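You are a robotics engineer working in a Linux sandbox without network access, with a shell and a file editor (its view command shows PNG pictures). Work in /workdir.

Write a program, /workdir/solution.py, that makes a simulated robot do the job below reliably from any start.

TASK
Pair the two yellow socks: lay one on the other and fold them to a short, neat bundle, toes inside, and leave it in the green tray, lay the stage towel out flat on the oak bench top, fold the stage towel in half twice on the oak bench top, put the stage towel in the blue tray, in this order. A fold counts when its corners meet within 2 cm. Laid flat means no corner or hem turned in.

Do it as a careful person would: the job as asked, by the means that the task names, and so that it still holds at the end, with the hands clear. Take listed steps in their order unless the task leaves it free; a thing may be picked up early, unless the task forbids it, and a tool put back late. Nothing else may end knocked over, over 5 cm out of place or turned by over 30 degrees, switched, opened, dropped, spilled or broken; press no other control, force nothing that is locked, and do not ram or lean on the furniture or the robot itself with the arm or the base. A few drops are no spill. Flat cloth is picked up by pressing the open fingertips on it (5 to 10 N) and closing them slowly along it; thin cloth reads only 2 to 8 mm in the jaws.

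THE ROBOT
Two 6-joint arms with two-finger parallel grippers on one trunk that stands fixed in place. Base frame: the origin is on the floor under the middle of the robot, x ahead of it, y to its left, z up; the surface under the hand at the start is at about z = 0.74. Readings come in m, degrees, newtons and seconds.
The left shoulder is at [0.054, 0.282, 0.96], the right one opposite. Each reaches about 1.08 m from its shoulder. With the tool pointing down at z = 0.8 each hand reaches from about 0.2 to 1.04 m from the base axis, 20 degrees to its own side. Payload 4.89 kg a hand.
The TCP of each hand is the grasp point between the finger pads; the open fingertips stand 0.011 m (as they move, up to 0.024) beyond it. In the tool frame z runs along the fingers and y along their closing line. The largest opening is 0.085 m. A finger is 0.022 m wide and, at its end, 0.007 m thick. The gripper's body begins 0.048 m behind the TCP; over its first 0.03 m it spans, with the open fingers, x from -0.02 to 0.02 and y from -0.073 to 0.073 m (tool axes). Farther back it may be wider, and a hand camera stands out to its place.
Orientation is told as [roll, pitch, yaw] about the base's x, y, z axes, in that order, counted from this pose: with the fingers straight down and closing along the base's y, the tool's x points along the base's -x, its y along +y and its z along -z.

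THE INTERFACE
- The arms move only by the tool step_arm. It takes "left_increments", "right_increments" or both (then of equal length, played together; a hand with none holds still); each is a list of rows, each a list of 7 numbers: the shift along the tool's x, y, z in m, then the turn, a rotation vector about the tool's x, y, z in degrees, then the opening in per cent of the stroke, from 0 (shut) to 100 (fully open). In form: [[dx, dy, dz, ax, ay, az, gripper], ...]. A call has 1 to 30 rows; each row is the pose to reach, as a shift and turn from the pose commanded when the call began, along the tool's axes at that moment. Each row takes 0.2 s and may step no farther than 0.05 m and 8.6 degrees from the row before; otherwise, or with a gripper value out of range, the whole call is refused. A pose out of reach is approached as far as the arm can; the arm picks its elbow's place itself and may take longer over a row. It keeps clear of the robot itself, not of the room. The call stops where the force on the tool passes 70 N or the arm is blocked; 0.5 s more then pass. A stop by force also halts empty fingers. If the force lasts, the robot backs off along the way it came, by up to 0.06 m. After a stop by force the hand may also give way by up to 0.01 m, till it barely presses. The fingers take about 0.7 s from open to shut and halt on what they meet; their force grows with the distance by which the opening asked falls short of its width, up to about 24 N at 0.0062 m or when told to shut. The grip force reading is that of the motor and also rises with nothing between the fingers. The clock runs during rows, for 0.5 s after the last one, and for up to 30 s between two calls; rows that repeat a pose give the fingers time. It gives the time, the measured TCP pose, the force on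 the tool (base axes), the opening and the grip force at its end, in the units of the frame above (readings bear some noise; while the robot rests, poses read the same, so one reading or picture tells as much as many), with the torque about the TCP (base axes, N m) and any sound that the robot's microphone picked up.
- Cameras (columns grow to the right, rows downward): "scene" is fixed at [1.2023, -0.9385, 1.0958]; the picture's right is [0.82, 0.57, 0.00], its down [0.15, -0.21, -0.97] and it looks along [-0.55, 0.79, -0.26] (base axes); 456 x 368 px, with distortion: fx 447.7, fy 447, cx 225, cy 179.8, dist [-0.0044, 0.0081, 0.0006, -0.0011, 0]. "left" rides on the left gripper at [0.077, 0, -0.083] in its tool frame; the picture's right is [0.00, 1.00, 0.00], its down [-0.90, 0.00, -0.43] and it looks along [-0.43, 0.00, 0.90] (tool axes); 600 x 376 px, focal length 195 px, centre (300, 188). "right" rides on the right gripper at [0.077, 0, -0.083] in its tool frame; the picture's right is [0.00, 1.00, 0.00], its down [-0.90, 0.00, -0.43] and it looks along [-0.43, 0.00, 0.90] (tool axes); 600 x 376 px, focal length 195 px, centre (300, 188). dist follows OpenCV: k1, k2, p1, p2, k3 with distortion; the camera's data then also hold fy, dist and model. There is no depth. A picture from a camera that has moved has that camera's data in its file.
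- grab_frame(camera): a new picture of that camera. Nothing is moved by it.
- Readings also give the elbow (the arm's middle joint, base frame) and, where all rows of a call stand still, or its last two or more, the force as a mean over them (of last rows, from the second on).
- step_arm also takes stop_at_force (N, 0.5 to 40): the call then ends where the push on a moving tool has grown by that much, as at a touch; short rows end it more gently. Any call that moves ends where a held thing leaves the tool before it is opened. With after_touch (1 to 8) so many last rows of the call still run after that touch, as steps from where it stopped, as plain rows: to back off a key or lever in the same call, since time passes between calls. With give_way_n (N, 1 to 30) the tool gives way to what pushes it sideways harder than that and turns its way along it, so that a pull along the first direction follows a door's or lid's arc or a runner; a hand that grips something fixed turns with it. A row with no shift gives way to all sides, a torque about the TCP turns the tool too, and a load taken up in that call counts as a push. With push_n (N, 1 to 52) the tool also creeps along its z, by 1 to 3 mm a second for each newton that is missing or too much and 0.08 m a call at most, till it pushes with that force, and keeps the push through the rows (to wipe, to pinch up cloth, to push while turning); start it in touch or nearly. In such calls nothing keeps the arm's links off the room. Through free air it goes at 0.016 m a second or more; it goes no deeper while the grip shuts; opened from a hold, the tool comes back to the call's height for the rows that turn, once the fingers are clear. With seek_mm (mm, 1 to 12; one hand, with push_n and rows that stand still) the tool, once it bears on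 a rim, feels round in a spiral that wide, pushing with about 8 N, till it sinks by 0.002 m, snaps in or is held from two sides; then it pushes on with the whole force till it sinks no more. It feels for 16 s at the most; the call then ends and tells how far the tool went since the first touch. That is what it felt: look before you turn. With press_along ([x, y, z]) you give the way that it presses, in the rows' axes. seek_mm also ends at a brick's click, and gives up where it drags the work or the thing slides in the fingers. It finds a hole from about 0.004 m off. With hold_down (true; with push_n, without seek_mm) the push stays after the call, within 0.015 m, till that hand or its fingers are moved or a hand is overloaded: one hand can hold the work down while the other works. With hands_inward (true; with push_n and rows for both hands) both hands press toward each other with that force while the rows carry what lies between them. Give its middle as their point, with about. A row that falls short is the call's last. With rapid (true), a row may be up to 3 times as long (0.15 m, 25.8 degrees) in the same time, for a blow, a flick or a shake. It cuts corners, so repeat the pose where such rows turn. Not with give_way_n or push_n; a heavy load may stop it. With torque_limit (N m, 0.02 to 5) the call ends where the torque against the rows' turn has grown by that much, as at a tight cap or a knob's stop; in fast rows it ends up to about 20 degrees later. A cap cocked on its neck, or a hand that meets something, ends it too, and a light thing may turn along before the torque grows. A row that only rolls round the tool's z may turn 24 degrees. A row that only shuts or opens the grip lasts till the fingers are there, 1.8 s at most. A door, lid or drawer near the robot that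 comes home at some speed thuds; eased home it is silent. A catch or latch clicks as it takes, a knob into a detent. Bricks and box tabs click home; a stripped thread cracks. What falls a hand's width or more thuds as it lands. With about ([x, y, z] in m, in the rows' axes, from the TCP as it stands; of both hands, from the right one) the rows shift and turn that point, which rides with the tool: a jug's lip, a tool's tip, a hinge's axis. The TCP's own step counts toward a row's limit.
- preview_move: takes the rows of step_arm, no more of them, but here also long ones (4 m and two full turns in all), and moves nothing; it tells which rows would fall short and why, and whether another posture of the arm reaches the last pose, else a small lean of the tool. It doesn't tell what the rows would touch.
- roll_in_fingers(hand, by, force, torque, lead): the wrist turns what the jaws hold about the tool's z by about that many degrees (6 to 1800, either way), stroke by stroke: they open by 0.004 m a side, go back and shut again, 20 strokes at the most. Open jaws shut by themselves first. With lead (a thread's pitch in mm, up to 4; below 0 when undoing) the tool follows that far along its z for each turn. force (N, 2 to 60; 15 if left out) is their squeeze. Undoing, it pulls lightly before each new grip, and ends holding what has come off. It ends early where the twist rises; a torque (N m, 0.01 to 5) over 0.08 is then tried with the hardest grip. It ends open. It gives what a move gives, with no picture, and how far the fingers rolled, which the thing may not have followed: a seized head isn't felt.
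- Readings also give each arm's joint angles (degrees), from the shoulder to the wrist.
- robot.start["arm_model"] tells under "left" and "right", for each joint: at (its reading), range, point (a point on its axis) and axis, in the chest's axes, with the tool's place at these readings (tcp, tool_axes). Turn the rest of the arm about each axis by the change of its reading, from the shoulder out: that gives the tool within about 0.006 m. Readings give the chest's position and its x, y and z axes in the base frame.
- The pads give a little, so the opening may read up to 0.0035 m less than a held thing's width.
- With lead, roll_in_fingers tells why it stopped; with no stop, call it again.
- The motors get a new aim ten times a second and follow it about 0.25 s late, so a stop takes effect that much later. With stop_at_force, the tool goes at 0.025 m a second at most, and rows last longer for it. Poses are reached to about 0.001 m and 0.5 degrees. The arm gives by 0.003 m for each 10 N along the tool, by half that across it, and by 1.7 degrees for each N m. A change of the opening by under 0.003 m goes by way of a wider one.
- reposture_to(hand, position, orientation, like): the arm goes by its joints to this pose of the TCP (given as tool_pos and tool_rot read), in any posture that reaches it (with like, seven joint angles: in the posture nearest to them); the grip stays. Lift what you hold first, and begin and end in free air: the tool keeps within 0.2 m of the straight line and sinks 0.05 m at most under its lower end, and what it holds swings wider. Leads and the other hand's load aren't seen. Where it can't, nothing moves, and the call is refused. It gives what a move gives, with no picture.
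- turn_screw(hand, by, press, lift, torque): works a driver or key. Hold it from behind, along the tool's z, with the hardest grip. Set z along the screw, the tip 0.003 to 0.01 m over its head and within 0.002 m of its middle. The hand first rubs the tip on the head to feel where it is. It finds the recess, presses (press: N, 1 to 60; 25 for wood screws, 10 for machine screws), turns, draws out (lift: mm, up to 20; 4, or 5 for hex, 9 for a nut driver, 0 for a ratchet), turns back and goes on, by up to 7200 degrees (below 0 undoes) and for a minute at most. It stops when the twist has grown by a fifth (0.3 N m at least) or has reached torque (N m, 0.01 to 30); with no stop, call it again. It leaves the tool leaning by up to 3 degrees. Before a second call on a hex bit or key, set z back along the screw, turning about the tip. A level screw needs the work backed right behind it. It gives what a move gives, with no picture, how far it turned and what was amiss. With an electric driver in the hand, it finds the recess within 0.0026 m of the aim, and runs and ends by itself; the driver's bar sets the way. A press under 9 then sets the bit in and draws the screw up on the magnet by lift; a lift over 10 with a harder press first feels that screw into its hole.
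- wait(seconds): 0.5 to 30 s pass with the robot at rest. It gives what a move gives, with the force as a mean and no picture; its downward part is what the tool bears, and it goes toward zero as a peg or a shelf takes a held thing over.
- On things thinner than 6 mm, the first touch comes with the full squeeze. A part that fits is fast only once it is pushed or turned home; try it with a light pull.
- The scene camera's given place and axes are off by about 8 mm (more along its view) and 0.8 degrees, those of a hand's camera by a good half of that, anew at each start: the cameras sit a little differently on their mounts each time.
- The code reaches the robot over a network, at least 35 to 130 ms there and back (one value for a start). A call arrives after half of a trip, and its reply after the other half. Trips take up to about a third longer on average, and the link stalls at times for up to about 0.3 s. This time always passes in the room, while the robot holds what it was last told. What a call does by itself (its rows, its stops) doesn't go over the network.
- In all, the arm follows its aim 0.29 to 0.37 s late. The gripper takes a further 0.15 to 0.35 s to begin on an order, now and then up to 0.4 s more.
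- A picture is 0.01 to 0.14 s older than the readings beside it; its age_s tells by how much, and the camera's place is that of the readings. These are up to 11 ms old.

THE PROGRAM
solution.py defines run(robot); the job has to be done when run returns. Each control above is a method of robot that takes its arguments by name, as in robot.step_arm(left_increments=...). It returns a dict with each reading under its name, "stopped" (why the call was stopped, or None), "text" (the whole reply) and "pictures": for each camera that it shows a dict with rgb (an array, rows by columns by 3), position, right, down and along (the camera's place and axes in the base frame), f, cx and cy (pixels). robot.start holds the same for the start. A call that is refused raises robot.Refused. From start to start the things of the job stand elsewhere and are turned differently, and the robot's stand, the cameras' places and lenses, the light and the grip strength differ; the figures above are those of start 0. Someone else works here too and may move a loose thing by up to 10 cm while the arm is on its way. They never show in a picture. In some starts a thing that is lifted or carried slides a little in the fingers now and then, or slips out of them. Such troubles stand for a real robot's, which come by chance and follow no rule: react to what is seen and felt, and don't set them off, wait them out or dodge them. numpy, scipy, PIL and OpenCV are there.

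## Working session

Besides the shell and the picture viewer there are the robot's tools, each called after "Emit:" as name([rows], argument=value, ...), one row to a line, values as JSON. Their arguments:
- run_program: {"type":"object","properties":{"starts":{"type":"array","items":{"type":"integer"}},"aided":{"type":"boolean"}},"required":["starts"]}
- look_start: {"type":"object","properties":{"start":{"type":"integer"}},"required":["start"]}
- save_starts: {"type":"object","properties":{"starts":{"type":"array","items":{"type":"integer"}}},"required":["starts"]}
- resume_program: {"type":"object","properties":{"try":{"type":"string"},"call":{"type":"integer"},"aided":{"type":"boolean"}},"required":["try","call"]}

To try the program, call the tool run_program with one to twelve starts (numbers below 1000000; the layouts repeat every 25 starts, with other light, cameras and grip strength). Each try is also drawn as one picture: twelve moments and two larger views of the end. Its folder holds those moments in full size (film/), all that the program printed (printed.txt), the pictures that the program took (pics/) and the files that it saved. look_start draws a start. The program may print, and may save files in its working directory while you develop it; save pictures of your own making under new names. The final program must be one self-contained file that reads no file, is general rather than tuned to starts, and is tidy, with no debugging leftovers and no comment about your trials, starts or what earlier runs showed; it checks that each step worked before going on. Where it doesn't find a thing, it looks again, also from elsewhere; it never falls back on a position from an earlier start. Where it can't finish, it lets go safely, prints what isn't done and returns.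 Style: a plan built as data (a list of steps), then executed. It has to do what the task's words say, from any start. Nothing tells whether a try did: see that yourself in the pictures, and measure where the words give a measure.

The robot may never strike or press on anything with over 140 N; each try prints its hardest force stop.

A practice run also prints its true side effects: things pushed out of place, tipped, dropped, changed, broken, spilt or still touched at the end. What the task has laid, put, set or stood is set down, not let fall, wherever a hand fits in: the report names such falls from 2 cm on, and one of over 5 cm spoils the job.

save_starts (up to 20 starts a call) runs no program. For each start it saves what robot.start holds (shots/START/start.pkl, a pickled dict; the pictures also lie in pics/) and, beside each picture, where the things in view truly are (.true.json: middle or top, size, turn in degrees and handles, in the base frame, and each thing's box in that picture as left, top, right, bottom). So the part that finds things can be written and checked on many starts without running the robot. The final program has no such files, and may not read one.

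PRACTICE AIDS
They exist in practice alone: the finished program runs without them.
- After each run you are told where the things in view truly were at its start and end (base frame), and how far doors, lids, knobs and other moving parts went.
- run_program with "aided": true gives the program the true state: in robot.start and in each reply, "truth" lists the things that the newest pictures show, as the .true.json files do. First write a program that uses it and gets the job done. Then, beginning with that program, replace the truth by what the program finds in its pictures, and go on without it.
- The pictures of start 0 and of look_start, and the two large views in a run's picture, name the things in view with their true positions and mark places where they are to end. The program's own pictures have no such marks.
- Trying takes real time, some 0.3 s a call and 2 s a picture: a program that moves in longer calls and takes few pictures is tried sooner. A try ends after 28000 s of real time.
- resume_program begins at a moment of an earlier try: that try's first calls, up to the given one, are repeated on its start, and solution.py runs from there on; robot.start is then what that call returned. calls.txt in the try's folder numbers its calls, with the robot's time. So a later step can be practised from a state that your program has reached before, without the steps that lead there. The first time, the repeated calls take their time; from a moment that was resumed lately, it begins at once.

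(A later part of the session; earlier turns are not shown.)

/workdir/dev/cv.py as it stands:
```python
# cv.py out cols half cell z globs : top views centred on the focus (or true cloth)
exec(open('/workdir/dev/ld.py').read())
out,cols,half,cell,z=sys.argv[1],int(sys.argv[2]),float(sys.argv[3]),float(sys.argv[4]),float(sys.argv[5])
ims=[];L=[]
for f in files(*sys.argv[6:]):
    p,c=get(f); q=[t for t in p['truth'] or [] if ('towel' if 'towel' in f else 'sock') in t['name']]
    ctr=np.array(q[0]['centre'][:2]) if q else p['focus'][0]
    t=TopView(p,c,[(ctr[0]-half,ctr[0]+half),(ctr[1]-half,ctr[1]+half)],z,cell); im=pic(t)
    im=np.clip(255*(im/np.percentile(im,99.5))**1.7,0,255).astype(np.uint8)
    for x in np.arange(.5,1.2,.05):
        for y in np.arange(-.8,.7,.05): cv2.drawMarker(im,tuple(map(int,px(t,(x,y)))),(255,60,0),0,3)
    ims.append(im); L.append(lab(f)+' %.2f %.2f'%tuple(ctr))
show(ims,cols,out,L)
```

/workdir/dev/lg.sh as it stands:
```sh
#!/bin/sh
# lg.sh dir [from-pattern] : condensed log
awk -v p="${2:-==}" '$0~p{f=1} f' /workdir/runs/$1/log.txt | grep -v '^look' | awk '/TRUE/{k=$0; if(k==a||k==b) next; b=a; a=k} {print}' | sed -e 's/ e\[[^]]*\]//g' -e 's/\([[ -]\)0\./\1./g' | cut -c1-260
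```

```bash
cd /workdir/dev; cat vision.py socksee.py towelsee.py; python3 cv.py a 4 .17 .0011 .75 '023_start*:halve,quarter,stow_towel'
```

```text
# ---------------------------------------------------------------- seeing

CAMERA_PLACE = np.array([0.077, 0.0, -0.083])
CAMERA_AXES = np.array([[0, 1, 0], [-0.903, 0, -0.43], [-0.43, 0, 0.903]])
OAK = np.log([208.0, 165.0, 117.0])


def disc(radius):
    return cv2.getStructuringElement(cv2.MORPH_ELLIPSE, (2 * radius + 1, 2 * radius + 1))


def parts_of(mask):
    """The connected parts of a mask, the largest first."""
    count, labels, stats, _ = cv2.connectedComponentsWithStats(mask.astype(np.uint8), connectivity=4)
    return [labels == i + 1 for i in np.argsort(-stats[1:, cv2.CC_STAT_AREA])[:8]]


class Camera:
    """A hand camera, with what has been learnt of its mount and of its colours."""

    def __init__(self):
        self.shift, self.oak = np.zeros(3), OAK

    def learn_colours(self, picture):
        """Takes the commonest oak-like colour on the bench's plane as the one that all others are told from."""
        for spread in (0.22, 0.12, 0.07):
            top = TopView(picture, self, (BENCH_X, (-1.0, 1.0)), BENCH, 0.008)
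            like = top.seen & (np.hypot(top.red, top.yellow) < spread) & (np.abs(top.light) < 0.6)
            if like.sum() > 200:
                self.oak = np.median(top.logs[like], axis=0)

    def learn_mount(self, picture):
        """Finds the camera's offset from where the open fingertips appear; tells whether both were plain to see."""
        def pixels(points, shift=0.0):
            seen = (np.array(points) - CAMERA_PLACE - shift) @ CAMERA_AXES.T
            return np.array([picture["cx"], picture["cy"]]) + picture["f"] * seen[:, :2] / seen[:, 2:]

        bright = picture["rgb"].max(axis=2).astype(np.float32)
        steps = np.arange(-22, 22.1, 0.25)
        shifts = np.stack(np.meshgrid(steps, steps), -1).reshape(-1, 1, 2)
        corners, found = [], []
        for s in (-1, 1):
            pad = [[-0.008, s * 0.0425, 0.011], [0.011, s * 0.0425, 0.011],
                   [0.011, s * 0.0495, 0.011], [0.011, s * 0.0495, -0.004]]
            line = pixels(pad)
            spots = np.concatenate([np.linspace(a, b, 10)[1:-1] for a, b in zip(line, line[1:])])
            out = np.repeat([-s * left_of(unit(b - a)) for a, b in zip(line, line[1:])], 8, axis=0)
            deep, inside, outside, clear = (
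                map_coordinates(bright, (spots + shifts + out * d).transpose(2, 0, 1)[::-1], order=1)
                for d in (-4, -1.5, 1.5, 4))
            score = (np.sqrt(np.clip((outside - inside) / (clear + 10), 0, 1)) - 0.3 * deep / (clear + 10)).mean(axis=1)
            if score.max() < 0.4:
                return False
            corners.append(pad[1])
            found.append(line[1] + shifts[score.argmax(), 0])
        fit = least_squares(lambda shift: (pixels(corners, shift) - found).ravel(), np.zeros(3))
        if np.abs(fit.fun).max() > 1.5 or np.abs(fit.x).max() > 0.016:
            return False
        self.shift = fit.x
        return True

    def frame(self, picture):
        axes = np.array([picture["right"], picture["down"], picture["along"]])
        return np.array(picture["position"]) + axes.T @ CAMERA_AXES @ self.shift, axes

    def project(self, picture, points):
        place, axes = self.frame(picture)
        seen = (points - place) @ axes.T
        depth = np.maximum(seen[..., 2:], 1e-3)
        return np.array([picture["cx"], picture["cy"]]) + picture["f"] * seen[..., :2] / depth


class TopView:
    """A picture laid out on a level plane, with its colours counted from that of the oak."""

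    def __init__(self, picture, camera, window, z, cell=0.002):
        self.origin, self.cell, self.z = np.array([window[0][0], window[1][0]]), cell, z
        self.eye = camera.frame(picture)[0]
        self.grid = np.stack(np.meshgrid(*(np.arange(a, b, cell) for a, b in window), indexing="ij"), -1)
        spots = camera.project(picture, np.dstack([self.grid, np.full(self.grid.shape[:2], z)])).astype(np.float32)
        column, row = spots[..., 0], spots[..., 1]
        height, width = picture["rgb"].shape[:2]
        breadth = np.interp(row, [200, 222, 240, 376], [22, 26, 75, 290]) + 1000 * picture.get("gap", FULL_GAP)
        fingers = (np.abs(column - picture["cx"]) < breadth) & (row > 200)
        self.seen = (column >= 0) & (column <= width - 1) & (row >= 0) & (row <= height - 1) & ~fingers
        smooth = cv2.GaussianBlur(picture["rgb"].astype(np.float32), (0, 0), 0.7)
        self.logs = np.log(cv2.remap(smooth, column, row, cv2.INTER_LINEAR) + 8)
        r, g, b = np.moveaxis(self.logs - camera.oak, -1, 0)
        self.red, self.yellow, self.light = r - g, g - b, g

    def hide(self, box):
        """Counts a box, and what lies behind it, as unseen."""
        foot = np.array([box.point(a, b, 0.004) for a in (-1, 1) for b in (-1, 1)])
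        rim = self.eye[:2] + (foot - self.eye[:2]) * (self.eye[2] - self.z) / max(self.eye[2] - box.top, 0.02)
        self.seen &= ~self.filled(cv2.convexHull(np.vstack([foot, rim]).astype(np.float32))[:, 0])

    def tidy(self, mask, close=0.003, clear=0.003):
        mask = cv2.morphologyEx((mask & self.seen).astype(np.uint8), cv2.MORPH_CLOSE, disc(round(close / self.cell)))
        return cv2.morphologyEx(mask, cv2.MORPH_OPEN, disc(round(clear / self.cell))) > 0

    def coloured(self, name):
        red, yellow, light = self.red, self.yellow, self.light
        return self.tidy({
            "oak": (np.abs(red) < 0.12) & (np.abs(yellow) < 0.17) & (light > -0.9),
            "sock": (yellow > 0.22) & (np.abs(red) < 0.2) & (light > -0.9),
            "blue": (red < -0.33) & (yellow < -0.42) & (light > -1.5),
            "green": (red < -0.3) & (yellow > -0.25) & (light > -1.7),
            "grey": (np.abs(yellow - self.grey()) < 0.055) & (np.abs(red + 0.23) < 0.11) & (light > -1.3),
        }[name])

    def grey(self):
        """The tint of the basket, the coldest of the neutral things."""
        neutral = self.seen & (np.abs(self.red + 0.23) < 0.1) & (np.abs(self.yellow + 0.41) < 0.13) & (self.light > -1)
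        return np.percentile(self.yellow[neutral], 30) if neutral.any() else -0.39

    def area(self, mask):
        return mask.sum() * self.cell ** 2

    def cut_off(self, mask):
        """The share of a shape's edge that borders on the unseen."""
        edge = (cv2.dilate(mask.astype(np.uint8), disc(2)) > 0) & ~mask
        return (edge & ~self.seen).sum() / max(edge.sum(), 1)

    def outline(self, mask):
        lines, _ = cv2.findContours(mask.astype(np.uint8), cv2.RETR_EXTERNAL, cv2.CHAIN_APPROX_NONE)
        return self.origin + max(lines, key=len)[:, 0, ::-1] * self.cell

    def filled(self, polygon):
        mask = np.zeros(self.seen.shape, np.uint8)
        corners = np.round((np.asarray(polygon) - self.origin)[:, ::-1] / self.cell * 16).astype(np.int32)
        return cv2.fillPoly(mask, [corners], 1, shift=4) > 0

    def at(self, values, points):
        index = np.moveaxis((np.asarray(points) - self.origin) / self.cell, -1, 0)
        return map_coordinates(values.astype(np.float32), index, order=1, mode="nearest")


class Box:
    """An open box on the bench. Its first axis points away from the robot, its second to the left."""

    def __init__(self, points, height):
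        (x, y), (a, b), angle = cv2.minAreaRect(np.asarray(points, np.float32) * 1000)
        turn = wrap(angle, 90)
        self.centre, self.top = np.array([x, y]) / 1000, BENCH + height
        self.axes = np.array([way(turn), way(turn + 90)])
        self.half = np.array([a, b] if abs(wrap(angle - turn, 180)) < 45 else [b, a]) / 2000

    def point(self, ahead, left, margin=0.0):
        return self.centre + ((self.half + margin) * [ahead, left]) @ self.axes

    def outside(self, points):
        """How far points lie outside the walls; below zero within them."""
        return (np.abs((np.asarray(points)[..., :2] - self.centre) @ self.axes.T) - self.half).max(axis=-1)

    def clearance(self, points):
        return np.maximum(np.abs(self.outside(points) + 0.003) - 0.003, points[..., 2] - self.top).min()


def find_box(picture, camera, colour, height, least):
    """The box of that colour: what shows it both at the height of its rim and at that of its foot."""
    rim, foot = (TopView(picture, camera, ((BENCH_X[0], 1.2), (-1.0, 1.0)), BENCH + z, 0.003) for z in (height, 0.002))
    hulls = []
    for top in (rim, foot):
        parts = parts_of(top.coloured(colour))
        if not parts:
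            return None
        hulls.append(top.filled(cv2.convexHull(top.outline(parts[0]).astype(np.float32))[:, 0]))
    mask = hulls[0] & hulls[1]
    if rim.area(mask) < least:
        return None
    box = Box(rim.outline(mask), height)
    return box if rim.area(mask) > 0.88 * 4 * box.half.prod() else None

# ---------------------------------------------------------------- socks

class Sock:
    """A sock lying flat. Its own axes start mid-cuff and run down the leg and toward the hollow side."""

    SHAPE = np.array([[0, -41], [190, -43], [220, -31], [245, -6], [337, 124], [336, 166], [315, 182], [262, 169],
                      [192, 66], [170, 52], [140, 44], [0, 41]]) / 1000

    def __init__(self, origin, turn, mirror):
        self.origin, self.turn, self.mirror = np.array(origin, float), turn, mirror
        self.axes = np.array([way(turn), way(turn + 90 * mirror)])
        self.misfit = 0.0

    def point(self, own):
        return self.origin + np.asarray(own) @ self.axes

    def way(self, own_heading):
        return way(own_heading) @ self.axes

    def outline(self):
        return self.point(self.SHAPE)

    def reversed(self):
        """The same bend with cuff and toe exchanged."""
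        return Sock(self.point((0.32, 0.176)), heading(self.way(235)), -self.mirror)


def signed_distance(top, mask):
    inside, outside = (cv2.distanceTransform(m.astype(np.uint8), cv2.DIST_L2, 5) for m in (mask, ~mask))
    return (outside - inside + np.where(mask, 0.5, -0.5)) * top.cell


def settle_sock(top, distance, sock):
    """Shifts and turns a sock's outline until it lies on the edge of the yellow."""
    shape = np.vstack([Sock.SHAPE, Sock.SHAPE[:1]])
    rim = np.concatenate([np.linspace(a, b, int(dist(a, b) / 0.005), endpoint=False) for a, b in zip(shape, shape[1:])])

    def misses(p):
        points = Sock(p[:2], p[2] * 300, sock.mirror).point(rim)
        return top.at(distance, points) * (top.at(top.seen, points) > 0.99)

    fit = least_squares(misses, [*sock.origin, sock.turn / 300], loss="cauchy", f_scale=0.003, diff_step=1e-4)
    best = Sock(fit.x[:2], fit.x[2] * 300, sock.mirror)
    best.misfit = float(np.minimum(np.abs(fit.fun), 0.008).mean())
    return best


def find_socks(top, count):
    """The flat socks that fit the yellow best."""
    mask = top.coloured("sock")
    distance = signed_distance(top, mask)
    evidence, step, socks = np.where(top.seen, mask * 2.0 - 1, 0).astype(np.float32), 3, []
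    size = int(0.23 / (top.cell * step))
    for _ in range(count):
        small = cv2.blur(evidence, (step, step))[::step, ::step]
        best = (0.0, None)
        for mirror in (1, -1):
            for turn in range(0, 360, 5):
                middle = Sock((0, 0), turn, mirror).point((0.175, 0.06))
                corners = Sock(-middle, turn, mirror).outline()[:, ::-1] / (top.cell * step) + size
                stencil = cv2.fillPoly(np.zeros((2 * size + 1,) * 2, np.float32), [np.int32(corners * 16)], 1.0, shift=4)
                score = cv2.filter2D(small, -1, stencil / stencil.sum(), borderType=cv2.BORDER_CONSTANT)
                if score.max() > best[0]:
                    spot = top.origin + np.array(np.unravel_index(score.argmax(), score.shape)) * top.cell * step
                    best = (score.max(), Sock(spot - middle, turn, mirror))
        if best[0] < 0.55:
            break
        sock = min((settle_sock(top, distance, s) for s in (best[1], best[1].reversed())), key=lambda s: s.misfit)
        evidence[top.filled(sock.outline())] = -0.3
        socks.append(sock)
    return socks

# ---------------------------------------------------------------- towel

TOWEL_WIDTH, TOWEL_LENGTH, STRIPE_INSET = 0.298, 0.436, 0.037


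class Corner:
    """A corner of the towel that lies open, with the ways inward along its short and its long edge."""

    def __init__(self, xy, turn, mirror, score=0.0):
        self.xy, self.mirror, self.score = np.array(xy), mirror, score
        self.short, self.long = way(turn), way(turn + 90 * mirror)


def towel_in(top, ground):
    """The towel's shape against the given ground, and its red stripes."""
    stripes = (top.red > -0.04) & (top.yellow < -0.2) & (top.red - top.yellow > 0.3) & top.seen
    if ground == "grey":
        cloth = (top.yellow > top.grey() + 0.045) & (top.yellow < -0.12)
    else:
        cloth = (top.red + top.yellow < -0.3) & (top.red > -0.33) & (top.light > -0.9)
    return top.tidy(cloth | stripes, 0.004, 0.004), stripes


def find_corners(top, cloth, stripes):
    """Places where two edges meet squarely and a stripe runs beside one of them, the surest first."""
    size = int(0.07 / top.cell)
    offsets = np.stack(np.meshgrid(*[np.arange(-size, size + 1) * top.cell] * 2, indexing="ij"), -1)
    ground, cloth, stripes = (m.astype(np.float32) for m in (top.seen & ~cloth, cloth, stripes))
    poses, best, index = [], np.zeros(cloth.shape, np.float32), np.zeros(cloth.shape, int)

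    def share(values, stencil):
        return cv2.filter2D(values, -1, stencil.astype(np.float32) / stencil.sum(), borderType=cv2.BORDER_CONSTANT)

    for mirror in (1, -1):
        for turn in range(0, 360, 6):
            a, b = offsets @ way(turn), offsets @ way(turn + 90 * mirror)
            near, depth = (a < 0.055) & (b < 0.04), np.minimum(a, b)
            score = (share(cloth, near & (depth > 0) & (depth < 0.01)) * share(ground, near & (depth < 0) & (depth > -0.01))) ** 2
            score *= np.clip(0.3 + 1.5 * share(stripes, near & (b > 0) & (np.abs(a - STRIPE_INSET) < 0.007)), 0, 1)
            index[score > best] = len(poses)
            best = np.maximum(best, score)
            poses.append((turn, mirror))
    corners = []
    while len(corners) < 4 and best.max() > 0.45:
        spot = np.unravel_index(best.argmax(), best.shape)
        corners.append(Corner(top.grid[spot], *poses[index[spot]], best[spot]))
        best[np.linalg.norm(top.grid - top.grid[spot], axis=-1) < 0.04] = 0
    return corners


def sharpened(outline, corner):
    """Where the straight edges on both sides of a rounded corner of an outline meet."""
    index = int(np.linalg.norm(outline - corner, axis=1).argmin())
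    lines = []
    for sense in (1, -1):
        run = outline[(index + sense * np.arange(min(40, len(outline) // 4))) % len(outline)]
        run = run[np.abs(np.linalg.norm(run - corner, axis=1) - 0.03) < 0.021]
        if len(run) < 5:
            return np.array(corner)
        dx, dy, x, y = cv2.fitLine(run.astype(np.float32), cv2.DIST_L2, 0, 0.01, 0.01).ravel()
        lines.append((-dy, dx, dx * y - dy * x))
    normals, offsets = np.array(lines)[:, :2], np.array(lines)[:, 2]
    if abs(np.linalg.det(normals)) < 0.7:
        return np.array(corner)
    meeting = np.linalg.solve(normals, offsets)
    return meeting if dist(meeting, corner) < 0.015 else np.array(corner)


class Sheet:
    """The towel's outline on the bench. Its corners run near right, far right, far left, near left."""

    def __init__(self, top, mask):
        self.outline, self.area = top.outline(mask), top.area(mask)
        frame = Box(self.outline, 0)
        self.centre, self.axes, self.size = frame.centre, frame.axes, 2 * frame.half
        own = (self.outline - self.centre) @ self.axes.T
        tips = [self.outline[(own @ d).argmax()] for d in ((-1, -1), (1, -1), (1, 1), (-1, 1))]
        self.corners = np.array([sharpened(self.outline, tip) for tip in tips], float)
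        self.sides = np.linalg.norm(np.roll(self.corners, -1, axis=0) - self.corners, axis=1)
        self.bluntness = max(dist(tip, frame.point(*np.sign((tip - self.centre) @ self.axes.T))) for tip in tips)

    def excess(self, ahead, across):
        """By how much the sides are longer than they should be."""
        return self.sides - [ahead, across, ahead, across]

    def right_edge(self, spot):
        """The point of the outline that lies straight to the right of a spot within it."""
        own = (self.outline - spot) @ self.axes.T
        return self.outline[np.where(np.abs(own[:, 0]) < 0.003, own[:, 1], 1).argmin()]
```

View /workdir/view/a.png

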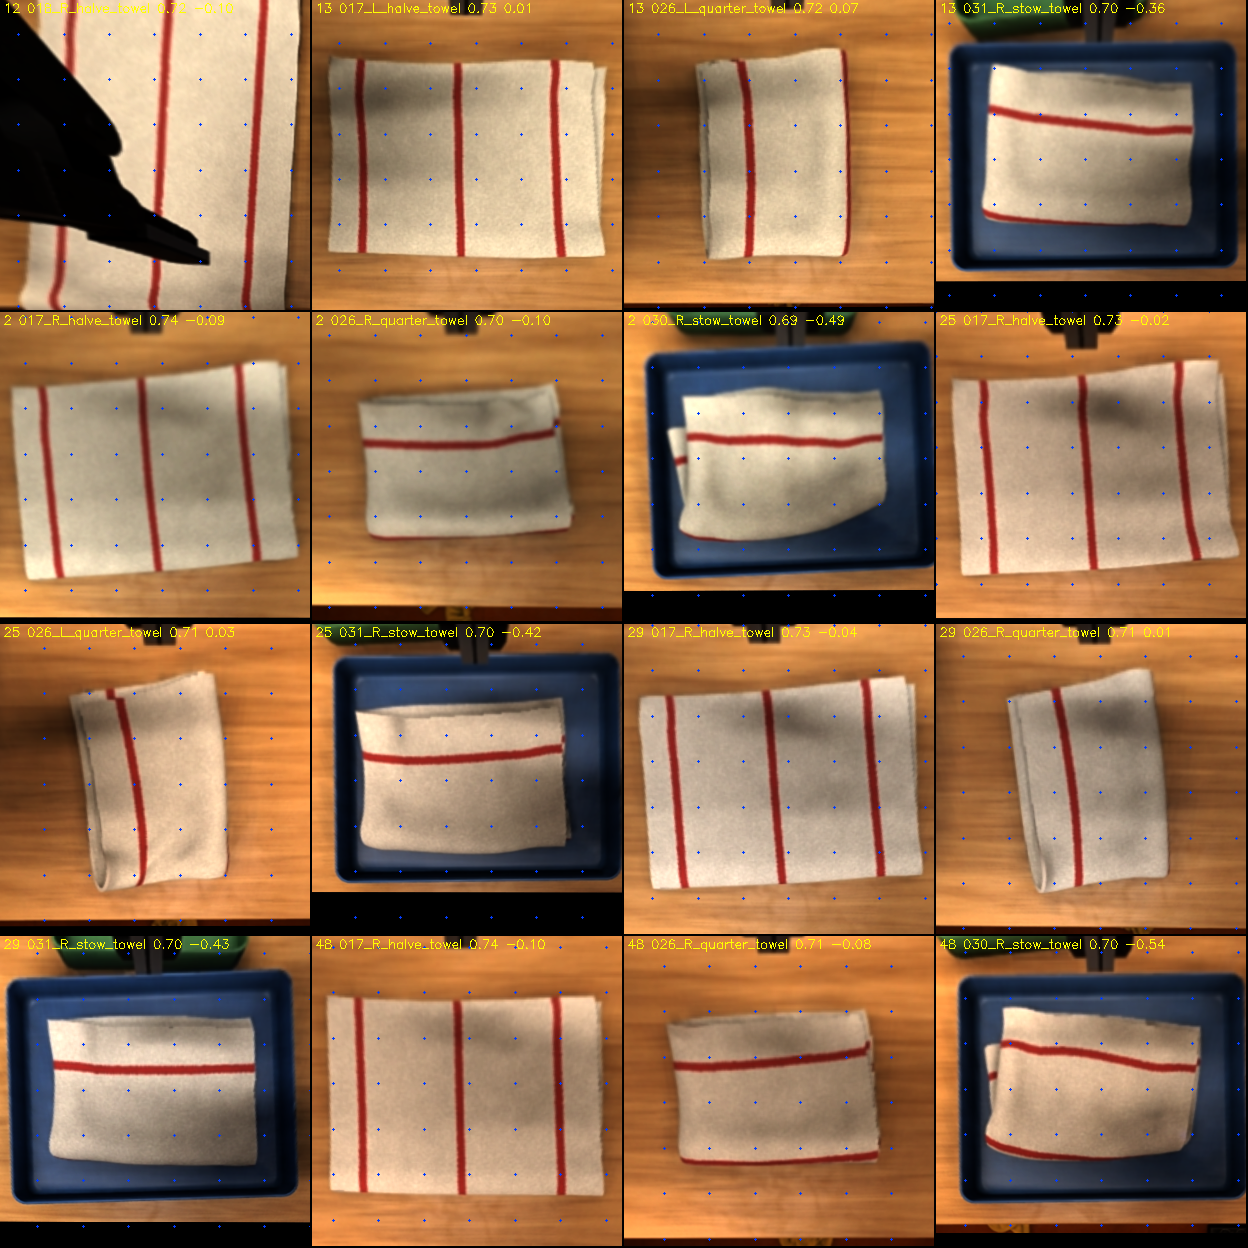

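```bash
cd /workdir/dev; ./lg.sh 023_start12 '== halve' | head -50; echo ------; ./lg.sh 023_start8 | head -90 | cut -c1-230
```

```text
== halve_towel
sheet [[.576, -.238], [1.009, -.229], [1.001, .065], [.566, .057]] sides [.433, .294, .436, .296] size [.446, .297] blunt .017 area .128
[103.2 +6] n16   l: [.571, .035, .85] s91 l[6.0, .0] F[.2, -.8, -.4] gap 37.5 r: [.58, -.216, .85] s271 l[6.0, .0] F[.6, -.2, .7] gap 38.1
   TRUE  [.787, -.084, .743] [[.58, -.238, .743], [1.007, -.226, .753], [1.001, .067, .747], [.566, .057, .743]] top .753 sides [.427, .293, .435, .295]
corner left [.567, .059] off [.001, .002]
corner right [.579, -.239] off [.003, -.001]
[104.8 +4] n4   l: [.573, .037, .745] s91 l[6.0, .0] F[.2, .5, -.1] gap 37.5 r: [.583, -.217, .745] s271 l[6.0, .0] F[.4, -.2, -.8] gap 38.1
[108.2 +12] n11 {'push_n': 7.0}  l: [.586, .038, .745] s91 l[6.0, .0] F[-34.2, 2.7, 4.0] gap 39.5 r: [.597, -.217, .745] s271 l[6.0, .0] F[-1.0, -.4, 5.8] gap 3.1
[109.3 +3] n2   l: [.586, .038, .757] s91 l[6.0, .0] F[.4, -.7, .8] gap 1.2 r: [.597, -.217, .757] s271 l[6.0, .0] F[-.5, -.3, -.2] gap 2.6
[110.8 +5] n17  stopped in row 5 (left hand): the held thing left the tool; the commanded pose is now the measured one l: [.541, .035, .875] s91 l[.0, .0] F[-.5, -.7, -.1] gap .1 r: [.545, -.216, .875] s271 l[.0, .0] F[.3, -.2, .2] gap 2.6
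TROUBLE stopped in row 5 (left hand): the held thing left the tool; the commanded pose is now the measured one
[113.9 +8] n6   l: [.528, .034, .86] s91 l[3.0, .0] F[.1, 1.4, -.7] gap 29.9 r: [.534, -.217, .86] s271 l[3.0, .0] F[-.4, -.2, -.4] gap 29.6
VERDICT fold the towel in half None
[116.9 +5] n12   l: [.55, .352, 1.05] s180 l[.0, .0] F[.0, -.6, .4] gap .0 r: [.784, -.079, 1.08] s270 l[.0, .0] F[.0, .2, -.7] gap .3
   TRUE  [.724, -.101, .74] [[.529, -.236, .692], [.925, -.258, .752], [.951, .036, .746], [.528, .051, .715]] top .752 sides [.397, .295, .423, .287]
find towel [.784, -.086] .44 area .119 cut .0
sheet [[.543, -.24], [.928, -.262], [.952, .033], [.539, .053]] sides [.386, .297, .413, .293] size [.417, .298] blunt .028 area .119
[121.0 +6] n17   l: [.544, .031, .85] s87 l[6.0, -.0] F[.9, .4, -.2] gap 38.5 r: [.547, -.218, .85] s267 l[6.0, -.0] F[-.3, -.2, .2] gap 37.5
corner left [.528, .054] off [-.012, .001]
corner right [.53, -.241] off [-.013, -.0]
[122.6 +4] n4   l: [.533, .031, .745] s87 l[6.0, -.0] F[-.3, -.7, -.1] gap 38.5 r: [.535, -.219, .745] s267 l[6.0, -.0] F[-.2, .6, .3] gap 37.5
[125.5 +9] n11 {'push_n': 7.0}  l: [.546, .031, .745] s87 l[6.0, -.0] F[-5.7, .4, 7.3] gap .1 r: [.548, -.22, .745] s267 l[6.0, -.0] F[-3.7, 1.6, 6.4] gap .0
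[126.5 +5] n2   l: [.546, .031, .757] s87 l[6.0, -.0] F[-.4, .8, -.7] gap .1 r: [.548, -.22, .757] s267 l[6.0, -.0] F[-1.0, .4, .1] gap .0
TROUBLE the pinch missed
[129.2 +5] n7   l: [.546, .03, .86] s87 l[6.0, -.0] F[-.9, .4, -.1] gap 29.7 r: [.549, -.219, .86] s267 l[6.0, -.0] F[-.6, -1.1, .9] gap 29.9
VERDICT fold the towel in half None
[132.4 +5] n13   l: [.55, .352, 1.05] s180 l[.0, .0] F[.4, -.3, -.1] gap .0 r: [.739, -.095, 1.08] s270 l[.0, .0] F[-.7, .0, -.2] gap .0
   TRUE  [.717, -.1, .74] [[.53, -.239, .689], [.92, -.256, .753], [.94, .039, .747], [.528, .052, .705]] top .753 sides [.39, .296, .412, .291]
find towel [.739, -.102] .44 area .117 cut .0
sheet [[.541, -.241], [.922, -.26], [.941, .036], [.539, .055]] sides [.382, .296, .402, .296] size [.406, .299] blunt .02 area .117
[136.6 +7] n17   l: [.544, .032, .85] s87 l[6.0, -.0] F[-.2, .4, .4] gap 38.4 r: [.545, -.22, .85] s267 l[6.0, -.0] F[.1, .2, -.6] gap 38.3
corner left [.526, .054] off [-.012, -.001]
corner right [.53, -.241] off [-.011, .0]
[138.2 +4] n4   l: [.532, .031, .745] s87 l[6.0, -.0] F[-.5, .2, -.2] gap 38.4 r: [.535, -.219, .745] s267 l[6.0, -.0] F[-.2, -.1, -.9] gap 38.3
[141.0 +8] n11 {'push_n': 7.0}  l: [.545, .031, .745] s87 l[6.0, -.0] F[-7.3, -.5, 6.0] gap .1 r: [.548, -.22, .745] s267 l[6.0, -.0] F[-2.4, .7, 5.5] gap .0
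[142.1 +5] n2   l: [.545, .031, .757] s87 l[6.0, -.0] F[.8, .5, -.8] gap .1 r: [.548, -.22, .757] s267 l[6.0, -.0] F[.4, -.3, -.9] gap .0
TROUBLE the pinch missed
[145.1 +6] n7   l: [.545, .031, .86] s87 l[6.0, -.0] F[.9, -.7, -.1] gap 29.9 r: [.548, -.218, .86] s268 l[6.0, -.0] F[.5, .1, .0] gap 30.0
VERDICT fold the towel in half None
[148.8 +4] n12   l: [.55, .352, 1.05] s180 l[.0, .0] F[.3, .5, .1] gap .1 r: [.55, -.489, 1.05] s180 l[.0, .0] F[.0, .0, -.6] gap .2
------
== find_boxes
[3.0 +3] n11   l: [.8, .37, 1.22] s180 l[3.0, -.0] F[.0, -1.1, -.2] gap .0 r: [.8, -.37, 1.22] s180 l[3.0, .0] F[.0, -.1, -.1] gap .0
   TRUE  [.73, .052, .742] [[.655, -.122, .745], [.717, -.121, .745], [.745, .253, .742], [.67, .223, .745]] top .749 sides [.062, .375, .081, .345]
   TRUE  [.94, .028, .743] [[.846, -.136, .746], [.907, -.142, .742], [.977, .227, .742], [.899, .205, .746]] top .75 sides [.061, .376, .081, .345]
[6.5 +7] n12   l: [.797, .043, .89] s180 l[.0, .0] F[-.9, -.4, -.2] gap 85.2 r: [.55, -.377, 1.05] s180 l[.0, .0] F[-.7, -.3, -.4] gap .0
[10.8 +7] n13   l: [.55, .463, 1.05] s180 l[.0, .0] F[.5, .2, -.3] gap .0 r: [.797, .043, .89] s180 l[.0, .0] F[.4, .5, .1] gap 84.9
{'blue': [[.689, -.327], [.222, .279], .0], 'green': [[.93, -.298], [.165, .198], .0], 'basket': [[.813, .46], [.469, .338], 3.576]} [[.005, -.002, -.001], [.002, .004, -.004]]
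VERDICT find the trays and the basket good
== clear_socks
[14.6 +6] n13   l: [.756, .066, 1.18] s180 l[4.0, -2.0] F[.6, .5, .0] gap .0 r: [.55, -.377, 1.05] s180 l[.0, .0] F[.0, .6, -.4] gap .0
find socks [.81, .043] .54 area .066 cut .042
socks [[[.706, .238], 291.965, -1, .002], [[.935, .216], 285.576, -1, .002]] 1.922
[18.5 +6] n10   l: [.726, .084, .86] s112 l[6.0, 2.0] F[.1, .2, .2] gap 39.9 r: [.55, -.377, 1.05] s180 l[.0, .0] F[.0, .2, .9] gap .0
[19.9 +2] n4   l: [.726, .084, .745] s112 l[6.0, 2.0] F[-.1, .1, -.2] gap 39.9
[22.8 +17] n11 {'push_n': 9.0}  l: [.739, .089, .745] s112 l[6.0, 2.0] F[-2.6, .6, 9.6] gap 5.2
[23.8 +7] n2   l: [.739, .089, .757] s112 l[6.0, 2.0] F[-.1, .7, -.7] gap 5.2
[27.5 +22] n11   l: [.38, .089, .95] s112 l[.0, .0] F[.4, -.2, .0] gap 5.2
[30.0 +14] n3   l: [.38, .089, .95] s112 l[-.0, .0] F[.6, -.7, .7] gap 50.2
[34.1 +5] n14   l: [.938, .061, .86] s106 l[10.0, -4.0] F[.4, 1.5, -.9] gap 39.5 r: [.55, -.377, 1.05] s180 l[.0, .0] F[.2, .0, -.3] gap .0
[35.5 +3] n4   l: [.938, .061, .745] s106 l[7.0, -3.0] F[.4, .8, .1] gap 39.5
[38.4 +24] n11 {'push_n': 9.0}  l: [.951, .064, .745] s106 l[9.0, -4.0] F[-1.3, -1.7, 8.1] gap .0
[39.4 +5] n2   l: [.951, .064, .757] s106 l[9.0, -4.0] F[-.2, -.3, -1.2] gap .0
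[43.2 +6] n16   l: [.38, .063, .95] s106 l[.0, .0] F[.7, .0, .1] gap .0
[44.9 +2] n3   l: [.38, .064, .949] s106 l[.0, .0] F[.0, -.4, .1] gap 49.7
VERDICT clear good
== draw_basket
[48.7 +6] n16   l: [.8, .46, 1.22] s180 l[3.0, .0] F[-.2, -.3, -.2] gap .2 r: [.55, -.377, 1.05] s180 l[.0, .0] F[-.5, .5, .6] gap .0
   TRUE  [.378, .114, .01] [[.282, .08, .009], [.318, .034, .001], [.465, .115, .006], [.39, .215, .008]] top .04 sides [.058, .168, .125, .173]
   TRUE  [.942, .032, .743] [[.847, -.127, .746], [.908, -.135, .743], [.972, .225, .742], [.896, .199, .745]] top .75 sides [.062, .366, .08, .33]
box again basket [[-.0, .001], [-.0, -.0]]
basket .875
[55.0 +13] n21   l: [.697, .287, .788] s184 l[.0, .0] F[-.1, .1, .0] gap 3.1
[58.8 +7] n12   l: [.678, .262, .87] s184 l[.0, .0] F[-.2, .7, .6] gap 40.0
VERDICT bring the basket within reach good
== spread_towel
[60.9 +3] n7   l: [.795, .386, 1.06] s180 l[.0, .0] F[-.5, .0, -.5] gap .0 r: [.55, -.377, 1.05] s180 l[.0, .0] F[.1, 1.2, -.6] gap .0
   TRUE  [.789, .432, .767] [[.623, .341, .754], [.897, .325, .748], [.918, .469, .783], [.709, .499, .75]] top .827 sides [.274, .146, .211, .18]
find heap [.785, .386] .42 area .049 cut .0
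corners [[[.62, .34], .861, 1, 66.0], [[.894, .33], .839, -1, 114.0], [[.94, .482], .507, 1, -126.0]]
grip left .017 [-5.481, -2.44] [.028, .04, 6] 0
shift [.773, .41] [.045, .023]
[64.9 +10] n8   l: [.773, .42, .787] s180 l[.0, .0] F[-.4, -.8, 1.0] gap 75.7 r: [.55, -.377, 1.05] s180 l[.0, .0] F[.0, -.3, .3] gap .0
[66.7 +8] n8 {'stop_at_force': 5.0} stopped in row 6 (left hand): the force on the tool changed by as much as was asked; the commanded pose now lies on the row's line, as far along as the tool got l: [.773, .42, .75] s180 l[.0, .0
[70.5 +16] n8   l: [.774, .42, .772] s180 l[.0, .0] F[-.0, -.2, .4] gap 8.6
[74.4 +14] n15   l: [.819, .443, .88] s180 l[.0, .0] F[.6, -.7, -.4] gap 59.5
[76.2 +4] n6   l: [.795, .386, 1.06] s180 l[.0, .0] F[.4, -.8, -.2] gap .3 r: [.55, -.377, 1.05] s180 l[.0, .0] F[.7, .3, .3] gap .0
   TRUE  [.815, .449, .764] [[.645, .352, .754], [.925, .323, .748], [.937, .52, .76], [.734, .514, .75]] top .818 sides [.281, .197, .203, .185]
find heap [.785, .386] .42 area .053 cut .0
corners [[[.922, .326], .854, -1, 108.0], [[.642, .352], .826, 1, 66.0], [[.866, .566], .462, -1, -114.0]]
grip left .019 [-5.706, -1.854] [.028, .04, 6] 0
grip right .004 [11.751, 9.744] [.028, .037, 3] -15
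[82.8 +10] n16   l: [.91, .337, .87] s108 l[-6.0, -2.0] F[-.4, -.2, .4] gap 40.4 r: [.55, -.377, 1.05] s51 l[.0, .0] F[-1.0, .3, -.1] gap .0
[87.4 +6] n18   l: [.91, .337, .87] s108 l[-6.0, -2.0] F[.5, .0, .1] gap 40.1 r: [.655, .359, .87] s51 l[13.0, 12.0] F[.0, .0, .6] gap 37.4
   NOTE ['right hand out of reach, approached as far as the arm can: row 17 (row 17: the arm would meet the other arm; short by .02 m and 2.0 degrees)']
TROUBLE out of reach
[89.1 +2] n5   l: [.911, .337, .87] s108 l[-6.0, -2.0] F[.1, .1, .4] gap 40.1 r: [.652, .34, .875] s51 l[12.0, 11.0] F[-.1, .1, -.1] gap 37.4
VERDICT lay the towel out flat None
[93.3 +6] n18   l: [.795, .386, 1.06] s180 l[.0, .0] F[.6, -.8, .9] gap .0 r: [.55, -.377, 1.05] s180 l[.0, .0] F[-.5, .6, .0] gap .2
find heap [.785, .386] .42 area .053 cut .0
corners [[[.922, .326], .856, -1, 108.0], [[.642, .352], .842, 1, 66.0], [[.866, .566], .452, -1, -114.0]]
grip left .019 [-5.706, -1.854] [.028, .04, 6] 0
shift [.799, .421] [.013, .028]
[97.4 +8] n8   l: [.799, .431, .787] s177 l[.0, .0] F[-1.3, -.5, 1.3] gap 75.6 r: [.55, -.377, 1.05] s180 l[.0, .0] F[.1, .3, .5] gap .2
[99.9 +8] n8 {'stop_at_force': 5.0} stopped in row 8 (left hand): the force on the tool changed by as much as was asked; the commanded pose now lies on the row's line, as far along as the tool got l: [.799, .431, .75] s177 l[.0, .
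[103.8 +18] n8   l: [.8, .431, .757] s177 l[.0, .0] F[.1, .3, .9] gap 10.7
[107.8 +15] n14   l: [.814, .459, .88] s177 l[.0, .0] F[.8, -.5, .1] gap 59.7
[109.7 +3] n6   l: [.795, .386, 1.06] s180 l[.0, .0] F[-.1, .8, -.4] gap .2 r: [.55, -.377, 1.05] s180 l[.0, .0] F[-.1, .9, 1.1] gap .2
   TRUE  [.826, .468, .762] [[.663, .359, .754], [.944, .342, .748], [.944, .555, .764], [.741, .537, .748]] top .808 sides [.282, .213, .204, .194]
find heap [.785, .386] .42 area .054 cut .0
corners [[[.66, .362], .819, 1, 66.0], [[.942, .346], .659, -1, 114.0], [[.952, .564], .552, 1, -108.0]]
grip left .015 [-5.481, -2.44] [.028, .04, 6] 0
grip right .006 [13.347, 15.227] [.028, .04, 6] 0
shift [.811, .44] [-.0, .03]
[113.7 +9] n8   l: [.811, .45, .787] s180 l[.0, .0] F[.2, -.7, .2] gap 75.3 r: [.55, -.377, 1.05] s180 l[.0, .0] F[-.6, .9, .8] gap .2
[115.9 +8] n8 {'stop_at_force': 5.0}  l: [.811, .45, .75] s180 l[.0, .0] F[-1.5, -.7, 4.4] gap 76.0
[118.7 +14] n8   l: [.811, .45, .753] s180 l[.0, .0] F[.4, -.5, 2.8] gap 12.4
[122.3 +14] n13   l: [.811, .48, .88] s180 l[.0, .0] F[-.1, -1.4, .2] gap 60.7
[124.1 +3] n6   l: [.795, .386, 1.06] s180 l[.0, .0] F[-.5, -.2, .7] gap .0 r: [.55, -.377, 1.05] s180 l[.0, .0] F[.4, .0, -.3] gap .2
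   TRUE  [.829, .488, .76] [[.672, .365, .754], [.955, .362, .748], [.947, .575, .766], [.77, .577, .751]] top .797 sides [.283, .213, .177, .234]
find heap [.785, .386] .42 area .056 cut .01
corners [[[.67, .366], .836, 1, 72.0], [[.956, .588], .732, 1, -102.0]]
TROUBLE no two corners of the towel lie open
[129.2 +7] n5   l: [.795, .386, 1.06] s180 l[.0, .0] F[.0, -1.1, -.5] gap 29.7 r: [.55, -.377, 1.05] s180 l[.0, .0] F[1.1, .3, .3] gap 30.1
VERDICT lay the towel out flat None
[130.9 +3] n2   l: [.795, .386, 1.06] s180 l[.0, .0] F[.5, .0, -.2] gap .3 r: [.55, -.377, 1.05] s180 l[.0, .0] F[.1, -1.0, .3] gap .0
find heap [.785, .386] .42 area .056 cut .01
corners [[[.67, .366], .857, 1, 72.0], [[.956, .588], .686, 1, -102.0]]
TROUBLE no two corners of the towel lie open
[136.0 +8] n5   l: [.795, .386, 1.06] s180 l[.0, .0] F[-.9, -.5, .1] gap 29.8 r: [.55, -.377, 1.05] s180 l[.0, .0] F[-.3, .1, .1] gap 29.8
VERDICT lay the towel out flat None
```

```bash
cd /workdir/dev; cat x1.py; ./lg.sh 023_start19 | head -50 | cut -c1-230; ls ../runs/023_start12
```

```text
def clear_socks(place):
    place.expect((0.81, place.middle), 0.54)
    top, cloth, socks = see_flat_socks(place, 2)
    for sock in socks:
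        own = (0.15, 0.044)
        hand = min(HANDS, key=lambda h: dist(sock.point(own), ARM_BASE[h]))
        grip = place.best((Grip(hand, sock.point(own), sock.way(90), Bite(0.025, 0.04, 6), flip) for flip in (1, -1)), 180)
        place.hover(grip)
        place.pinch([grip], BENCH + 0.002, 0.0, 9.0)
        p = place.arms.pose[hand].but(lean=(0, 0))
        place.arms.move({hand: p.but(z=0.9, xy=p.xy - (0.06, 0))}, {hand: p.but(xy=(0.38, p.xy[1]), z=0.95)})
        place.arms.move({hand: place.arms.pose[hand].but(gap=0.05), "rows": 3})

def towel_only():
    PLAN[1:5] = [Step("clear", clear_socks, lambda place: GOOD)]
== find_boxes
[2.7 +4] n10   l: [.8, .37, 1.22] s180 l[3.0, -.0] F[1.0, .1, .6] gap .1 r: [.8, -.37, 1.22] s180 l[3.0, .0] F[.4, .3, .2] gap .1
   TRUE  [.939, .017, .742] [[.915, -.163, .745], [.995, -.177, .742], [.89, .183, .745], [.829, .171, .745]] top .749 sides [.081, .375, .062, .345]
   TRUE  [.68, -.041, .743] [[.654, -.241, .742], [.73, -.215, .746], [.764, .128, .746], [.703, .132, .742]] top .751 sides [.08, .345, .061, .376]
[6.6 +9] n13   l: [.797, -.017, .89] s180 l[.0, .0] F[-.4, -1.0, -.5] gap 85.2 r: [.55, -.437, 1.05] s180 l[.0, .0] F[.2, -.3, -.7] gap .1
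[10.2 +7] n13   l: [.55, .403, 1.05] s180 l[.0, .0] F[.6, .2, .2] gap .2 r: [.797, -.017, .89] s180 l[.0, .0] F[-.2, .3, -.4] gap 85.2
{'basket': [[.849, .398], [.465, .33], .0], 'blue': [[.689, -.415], [.222, .282], .0], 'green': [[.941, -.373], [.164, .197], -4.399]} [[.0, .001, .001], [.002, -.001, -.001]]
VERDICT find the trays and the basket good
== clear_socks
[13.0 +4] n8   l: [.55, .403, 1.05] s180 l[.0, .0] F[-.2, .0, .3] gap .2 r: [.748, -.046, 1.18] s180 l[4.0, 2.0] F[-.2, .3, .2] gap .0
find socks [.81, -.017] .54 area .066 cut .052
socks [[[.69, -.225], 108.559, -1, .001], [[.951, -.168], 79.965, 1, .001]] 1.941
[16.2 +5] n10   l: [.55, .403, 1.05] s180 l[.0, .0] F[.1, .1, -.1] gap .2 r: [.679, -.07, .86] s109 l[-6.0, -2.0] F[.0, 1.1, -.2] gap 40.0
[17.7 +2] n4   r: [.679, -.07, .745] s109 l[-6.0, -2.0] F[.0, -.9, .2] gap 40.0
[20.6 +18] n11 {'push_n': 9.0}  r: [.666, -.075, .745] s109 l[-6.0, -2.0] F[.5, .2, 10.6] gap 3.9
[21.7 +12] n2   r: [.666, -.075, .757] s109 l[-6.0, -2.0] F[.6, -.5, -.2] gap 3.9
[24.4 +22] n10   r: [.38, -.074, .95] s109 l[.0, .0] F[.4, .2, .4] gap 3.9
[26.8 +14] n3   r: [.38, -.075, .95] s109 l[.0, -.0] F[-.2, .7, -.5] gap 49.9
[32.5 +9] n22   l: [.55, .403, 1.05] s180 l[.0, .0] F[.4, .0, .5] gap .2 r: [.939, -.013, .86] s260 l[11.0, 12.0] F[.2, .2, .9] gap 40.2
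[34.0 +3] n4   r: [.939, -.013, .745] s260 l[8.0, 11.0] F[.3, .3, .9] gap 40.2
[37.0 +15] n11 {'push_n': 9.0}  r: [.953, -.016, .745] s260 l[11.0, 12.0] F[-1.4, .4, 8.8] gap .0
[38.1 +6] n2   r: [.953, -.016, .757] s260 l[11.0, 12.0] F[.4, .8, -.4] gap .0
[42.0 +7] n16   r: [.38, -.016, .95] s260 l[.0, .0] F[-.4, -.1, -.3] gap .0
[43.9 +2] n3   r: [.38, -.016, .95] s260 l[.0, .0] F[.3, -1.2, .5] gap 49.9
VERDICT clear good
== draw_basket
[47.2 +6] n12   l: [.8, .398, 1.22] s180 l[3.0, -.0] F[-.7, -.1, -.1] gap .2 r: [.55, -.437, 1.05] s180 l[.0, .0] F[-.2, .0, -.3] gap .0
   TRUE  [.942, .009, .743] [[.911, -.159, .746], [.989, -.18, .742], [.889, .17, .745], [.832, .16, .744]] top .75 sides [.081, .364, .058, .329]
   TRUE  [.392, -.122, .009] [[.296, -.118, .002], [.4, -.232, .007], [.481, -.053, .006], [.436, -.022, .001]] top .045 sides [.154, .196, .055, .17]
box again basket [[.0, .0], [.0, .0]]
basket .858
[53.2 +12] n20   l: [.723, .236, .788] s180 l[.0, .0] F[-.1, .5, .4] gap 3.3
[56.7 +6] n10   l: [.715, .226, .87] s180 l[.0, .0] F[.0, -.6, .0] gap 40.2
VERDICT bring the basket within reach good
== spread_towel
[58.8 +3] n7   l: [.841, .338, 1.06] s180 l[.0, .0] F[-.3, .1, .0] gap .1 r: [.55, -.437, 1.05] s180 l[.0, .0] F[.1, -.5, -.2] gap .0
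   TRUE  [.801, .394, .768] [[.638, .302, .754], [.908, .282, .747], [.929, .431, .783], [.72, .461, .752]] top .826 sides [.271, .15, .211, .179]
find heap [.831, .338] .42 area .049 cut .0
corners [[[.634, .298], .867, 1, 66.0], [[.904, .282], .863, -1, 114.0], [[.934, .408], .554, -1, 72.0], [[.948, .446], .465, 1, -114.0]]
grip left .015 [-5.481, -2.44] [.028, .04, 6] 0
shift [.785, .367] [.087, .018]
[63.0 +10] n8   l: [.785, .377, .787] s180 l[.0, .0] F[-.3, .8, 1.0] gap 75.3 r: [.55, -.437, 1.05] s180 l[.0, .0] F[.6, -1.4, -.3] gap .0
[65.3 +11] n8 {'stop_at_force': 5.0} stopped in row 8 (left hand): the force on the tool changed by as much as was asked; the commanded pose now lies on the row's line, as far along as the tool got l: [.785, .377, .75] s180 l[.0, 
[68.8 +20] n8   l: [.785, .377, .763] s180 l[.0, 1.0] F[.1, .0, .5] gap 10.5
[73.3 +20] n17   l: [.871, .395, .88] s180 l[.0, 1.0] F[.2, -.2, .0] gap 60.3
[75.3 +4] n6   l: [.841, .338, 1.06] s180 l[.0, .0] F[.6, .4, .3] gap .1 r: [.55, -.437, 1.05] s180 l[.0, .0] F[-.4, -.2, .4] gap .0
   TRUE  [.864, .409, .762] [[.702, .302, .754], [.987, .276, .747], [.962, .524, .755], [.785, .464, .748]] top .812 sides [.286, .249, .187, .182]
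find heap [.831, .338] .42 area .053 cut .0
corners [[[.984, .274], .86, -1, 108.0], [[.7, .294], .798, 1, 72.0]]
grip left .023 [.093, -9.994] [.028, .037, 3] 0
calls.txt
film
film.png
log.txt
pics
printed.txt
solution.py
v001_right_find_boxes.pkl
v002_left_find_boxes.pkl
v003_left_find_boxes.pkl
v004_right_find_boxes.pkl
v005_right_clear_socks.pkl
v006_left_draw_basket.pkl
v007_left_spread_towel.pkl
v008_left_spread_towel.pkl
v009_right_spread_towel.pkl
v010_right_spread_towel.pkl
v011_left_halve_towel.pkl
v012_right_halve_towel.pkl
v013_right_halve_towel.pkl
v014_left_halve_towel.pkl
v015_right_halve_towel.pkl
v016_right_halve_towel.pkl
v017_left_halve_towel.pkl
v018_right_halve_towel.pkl
```

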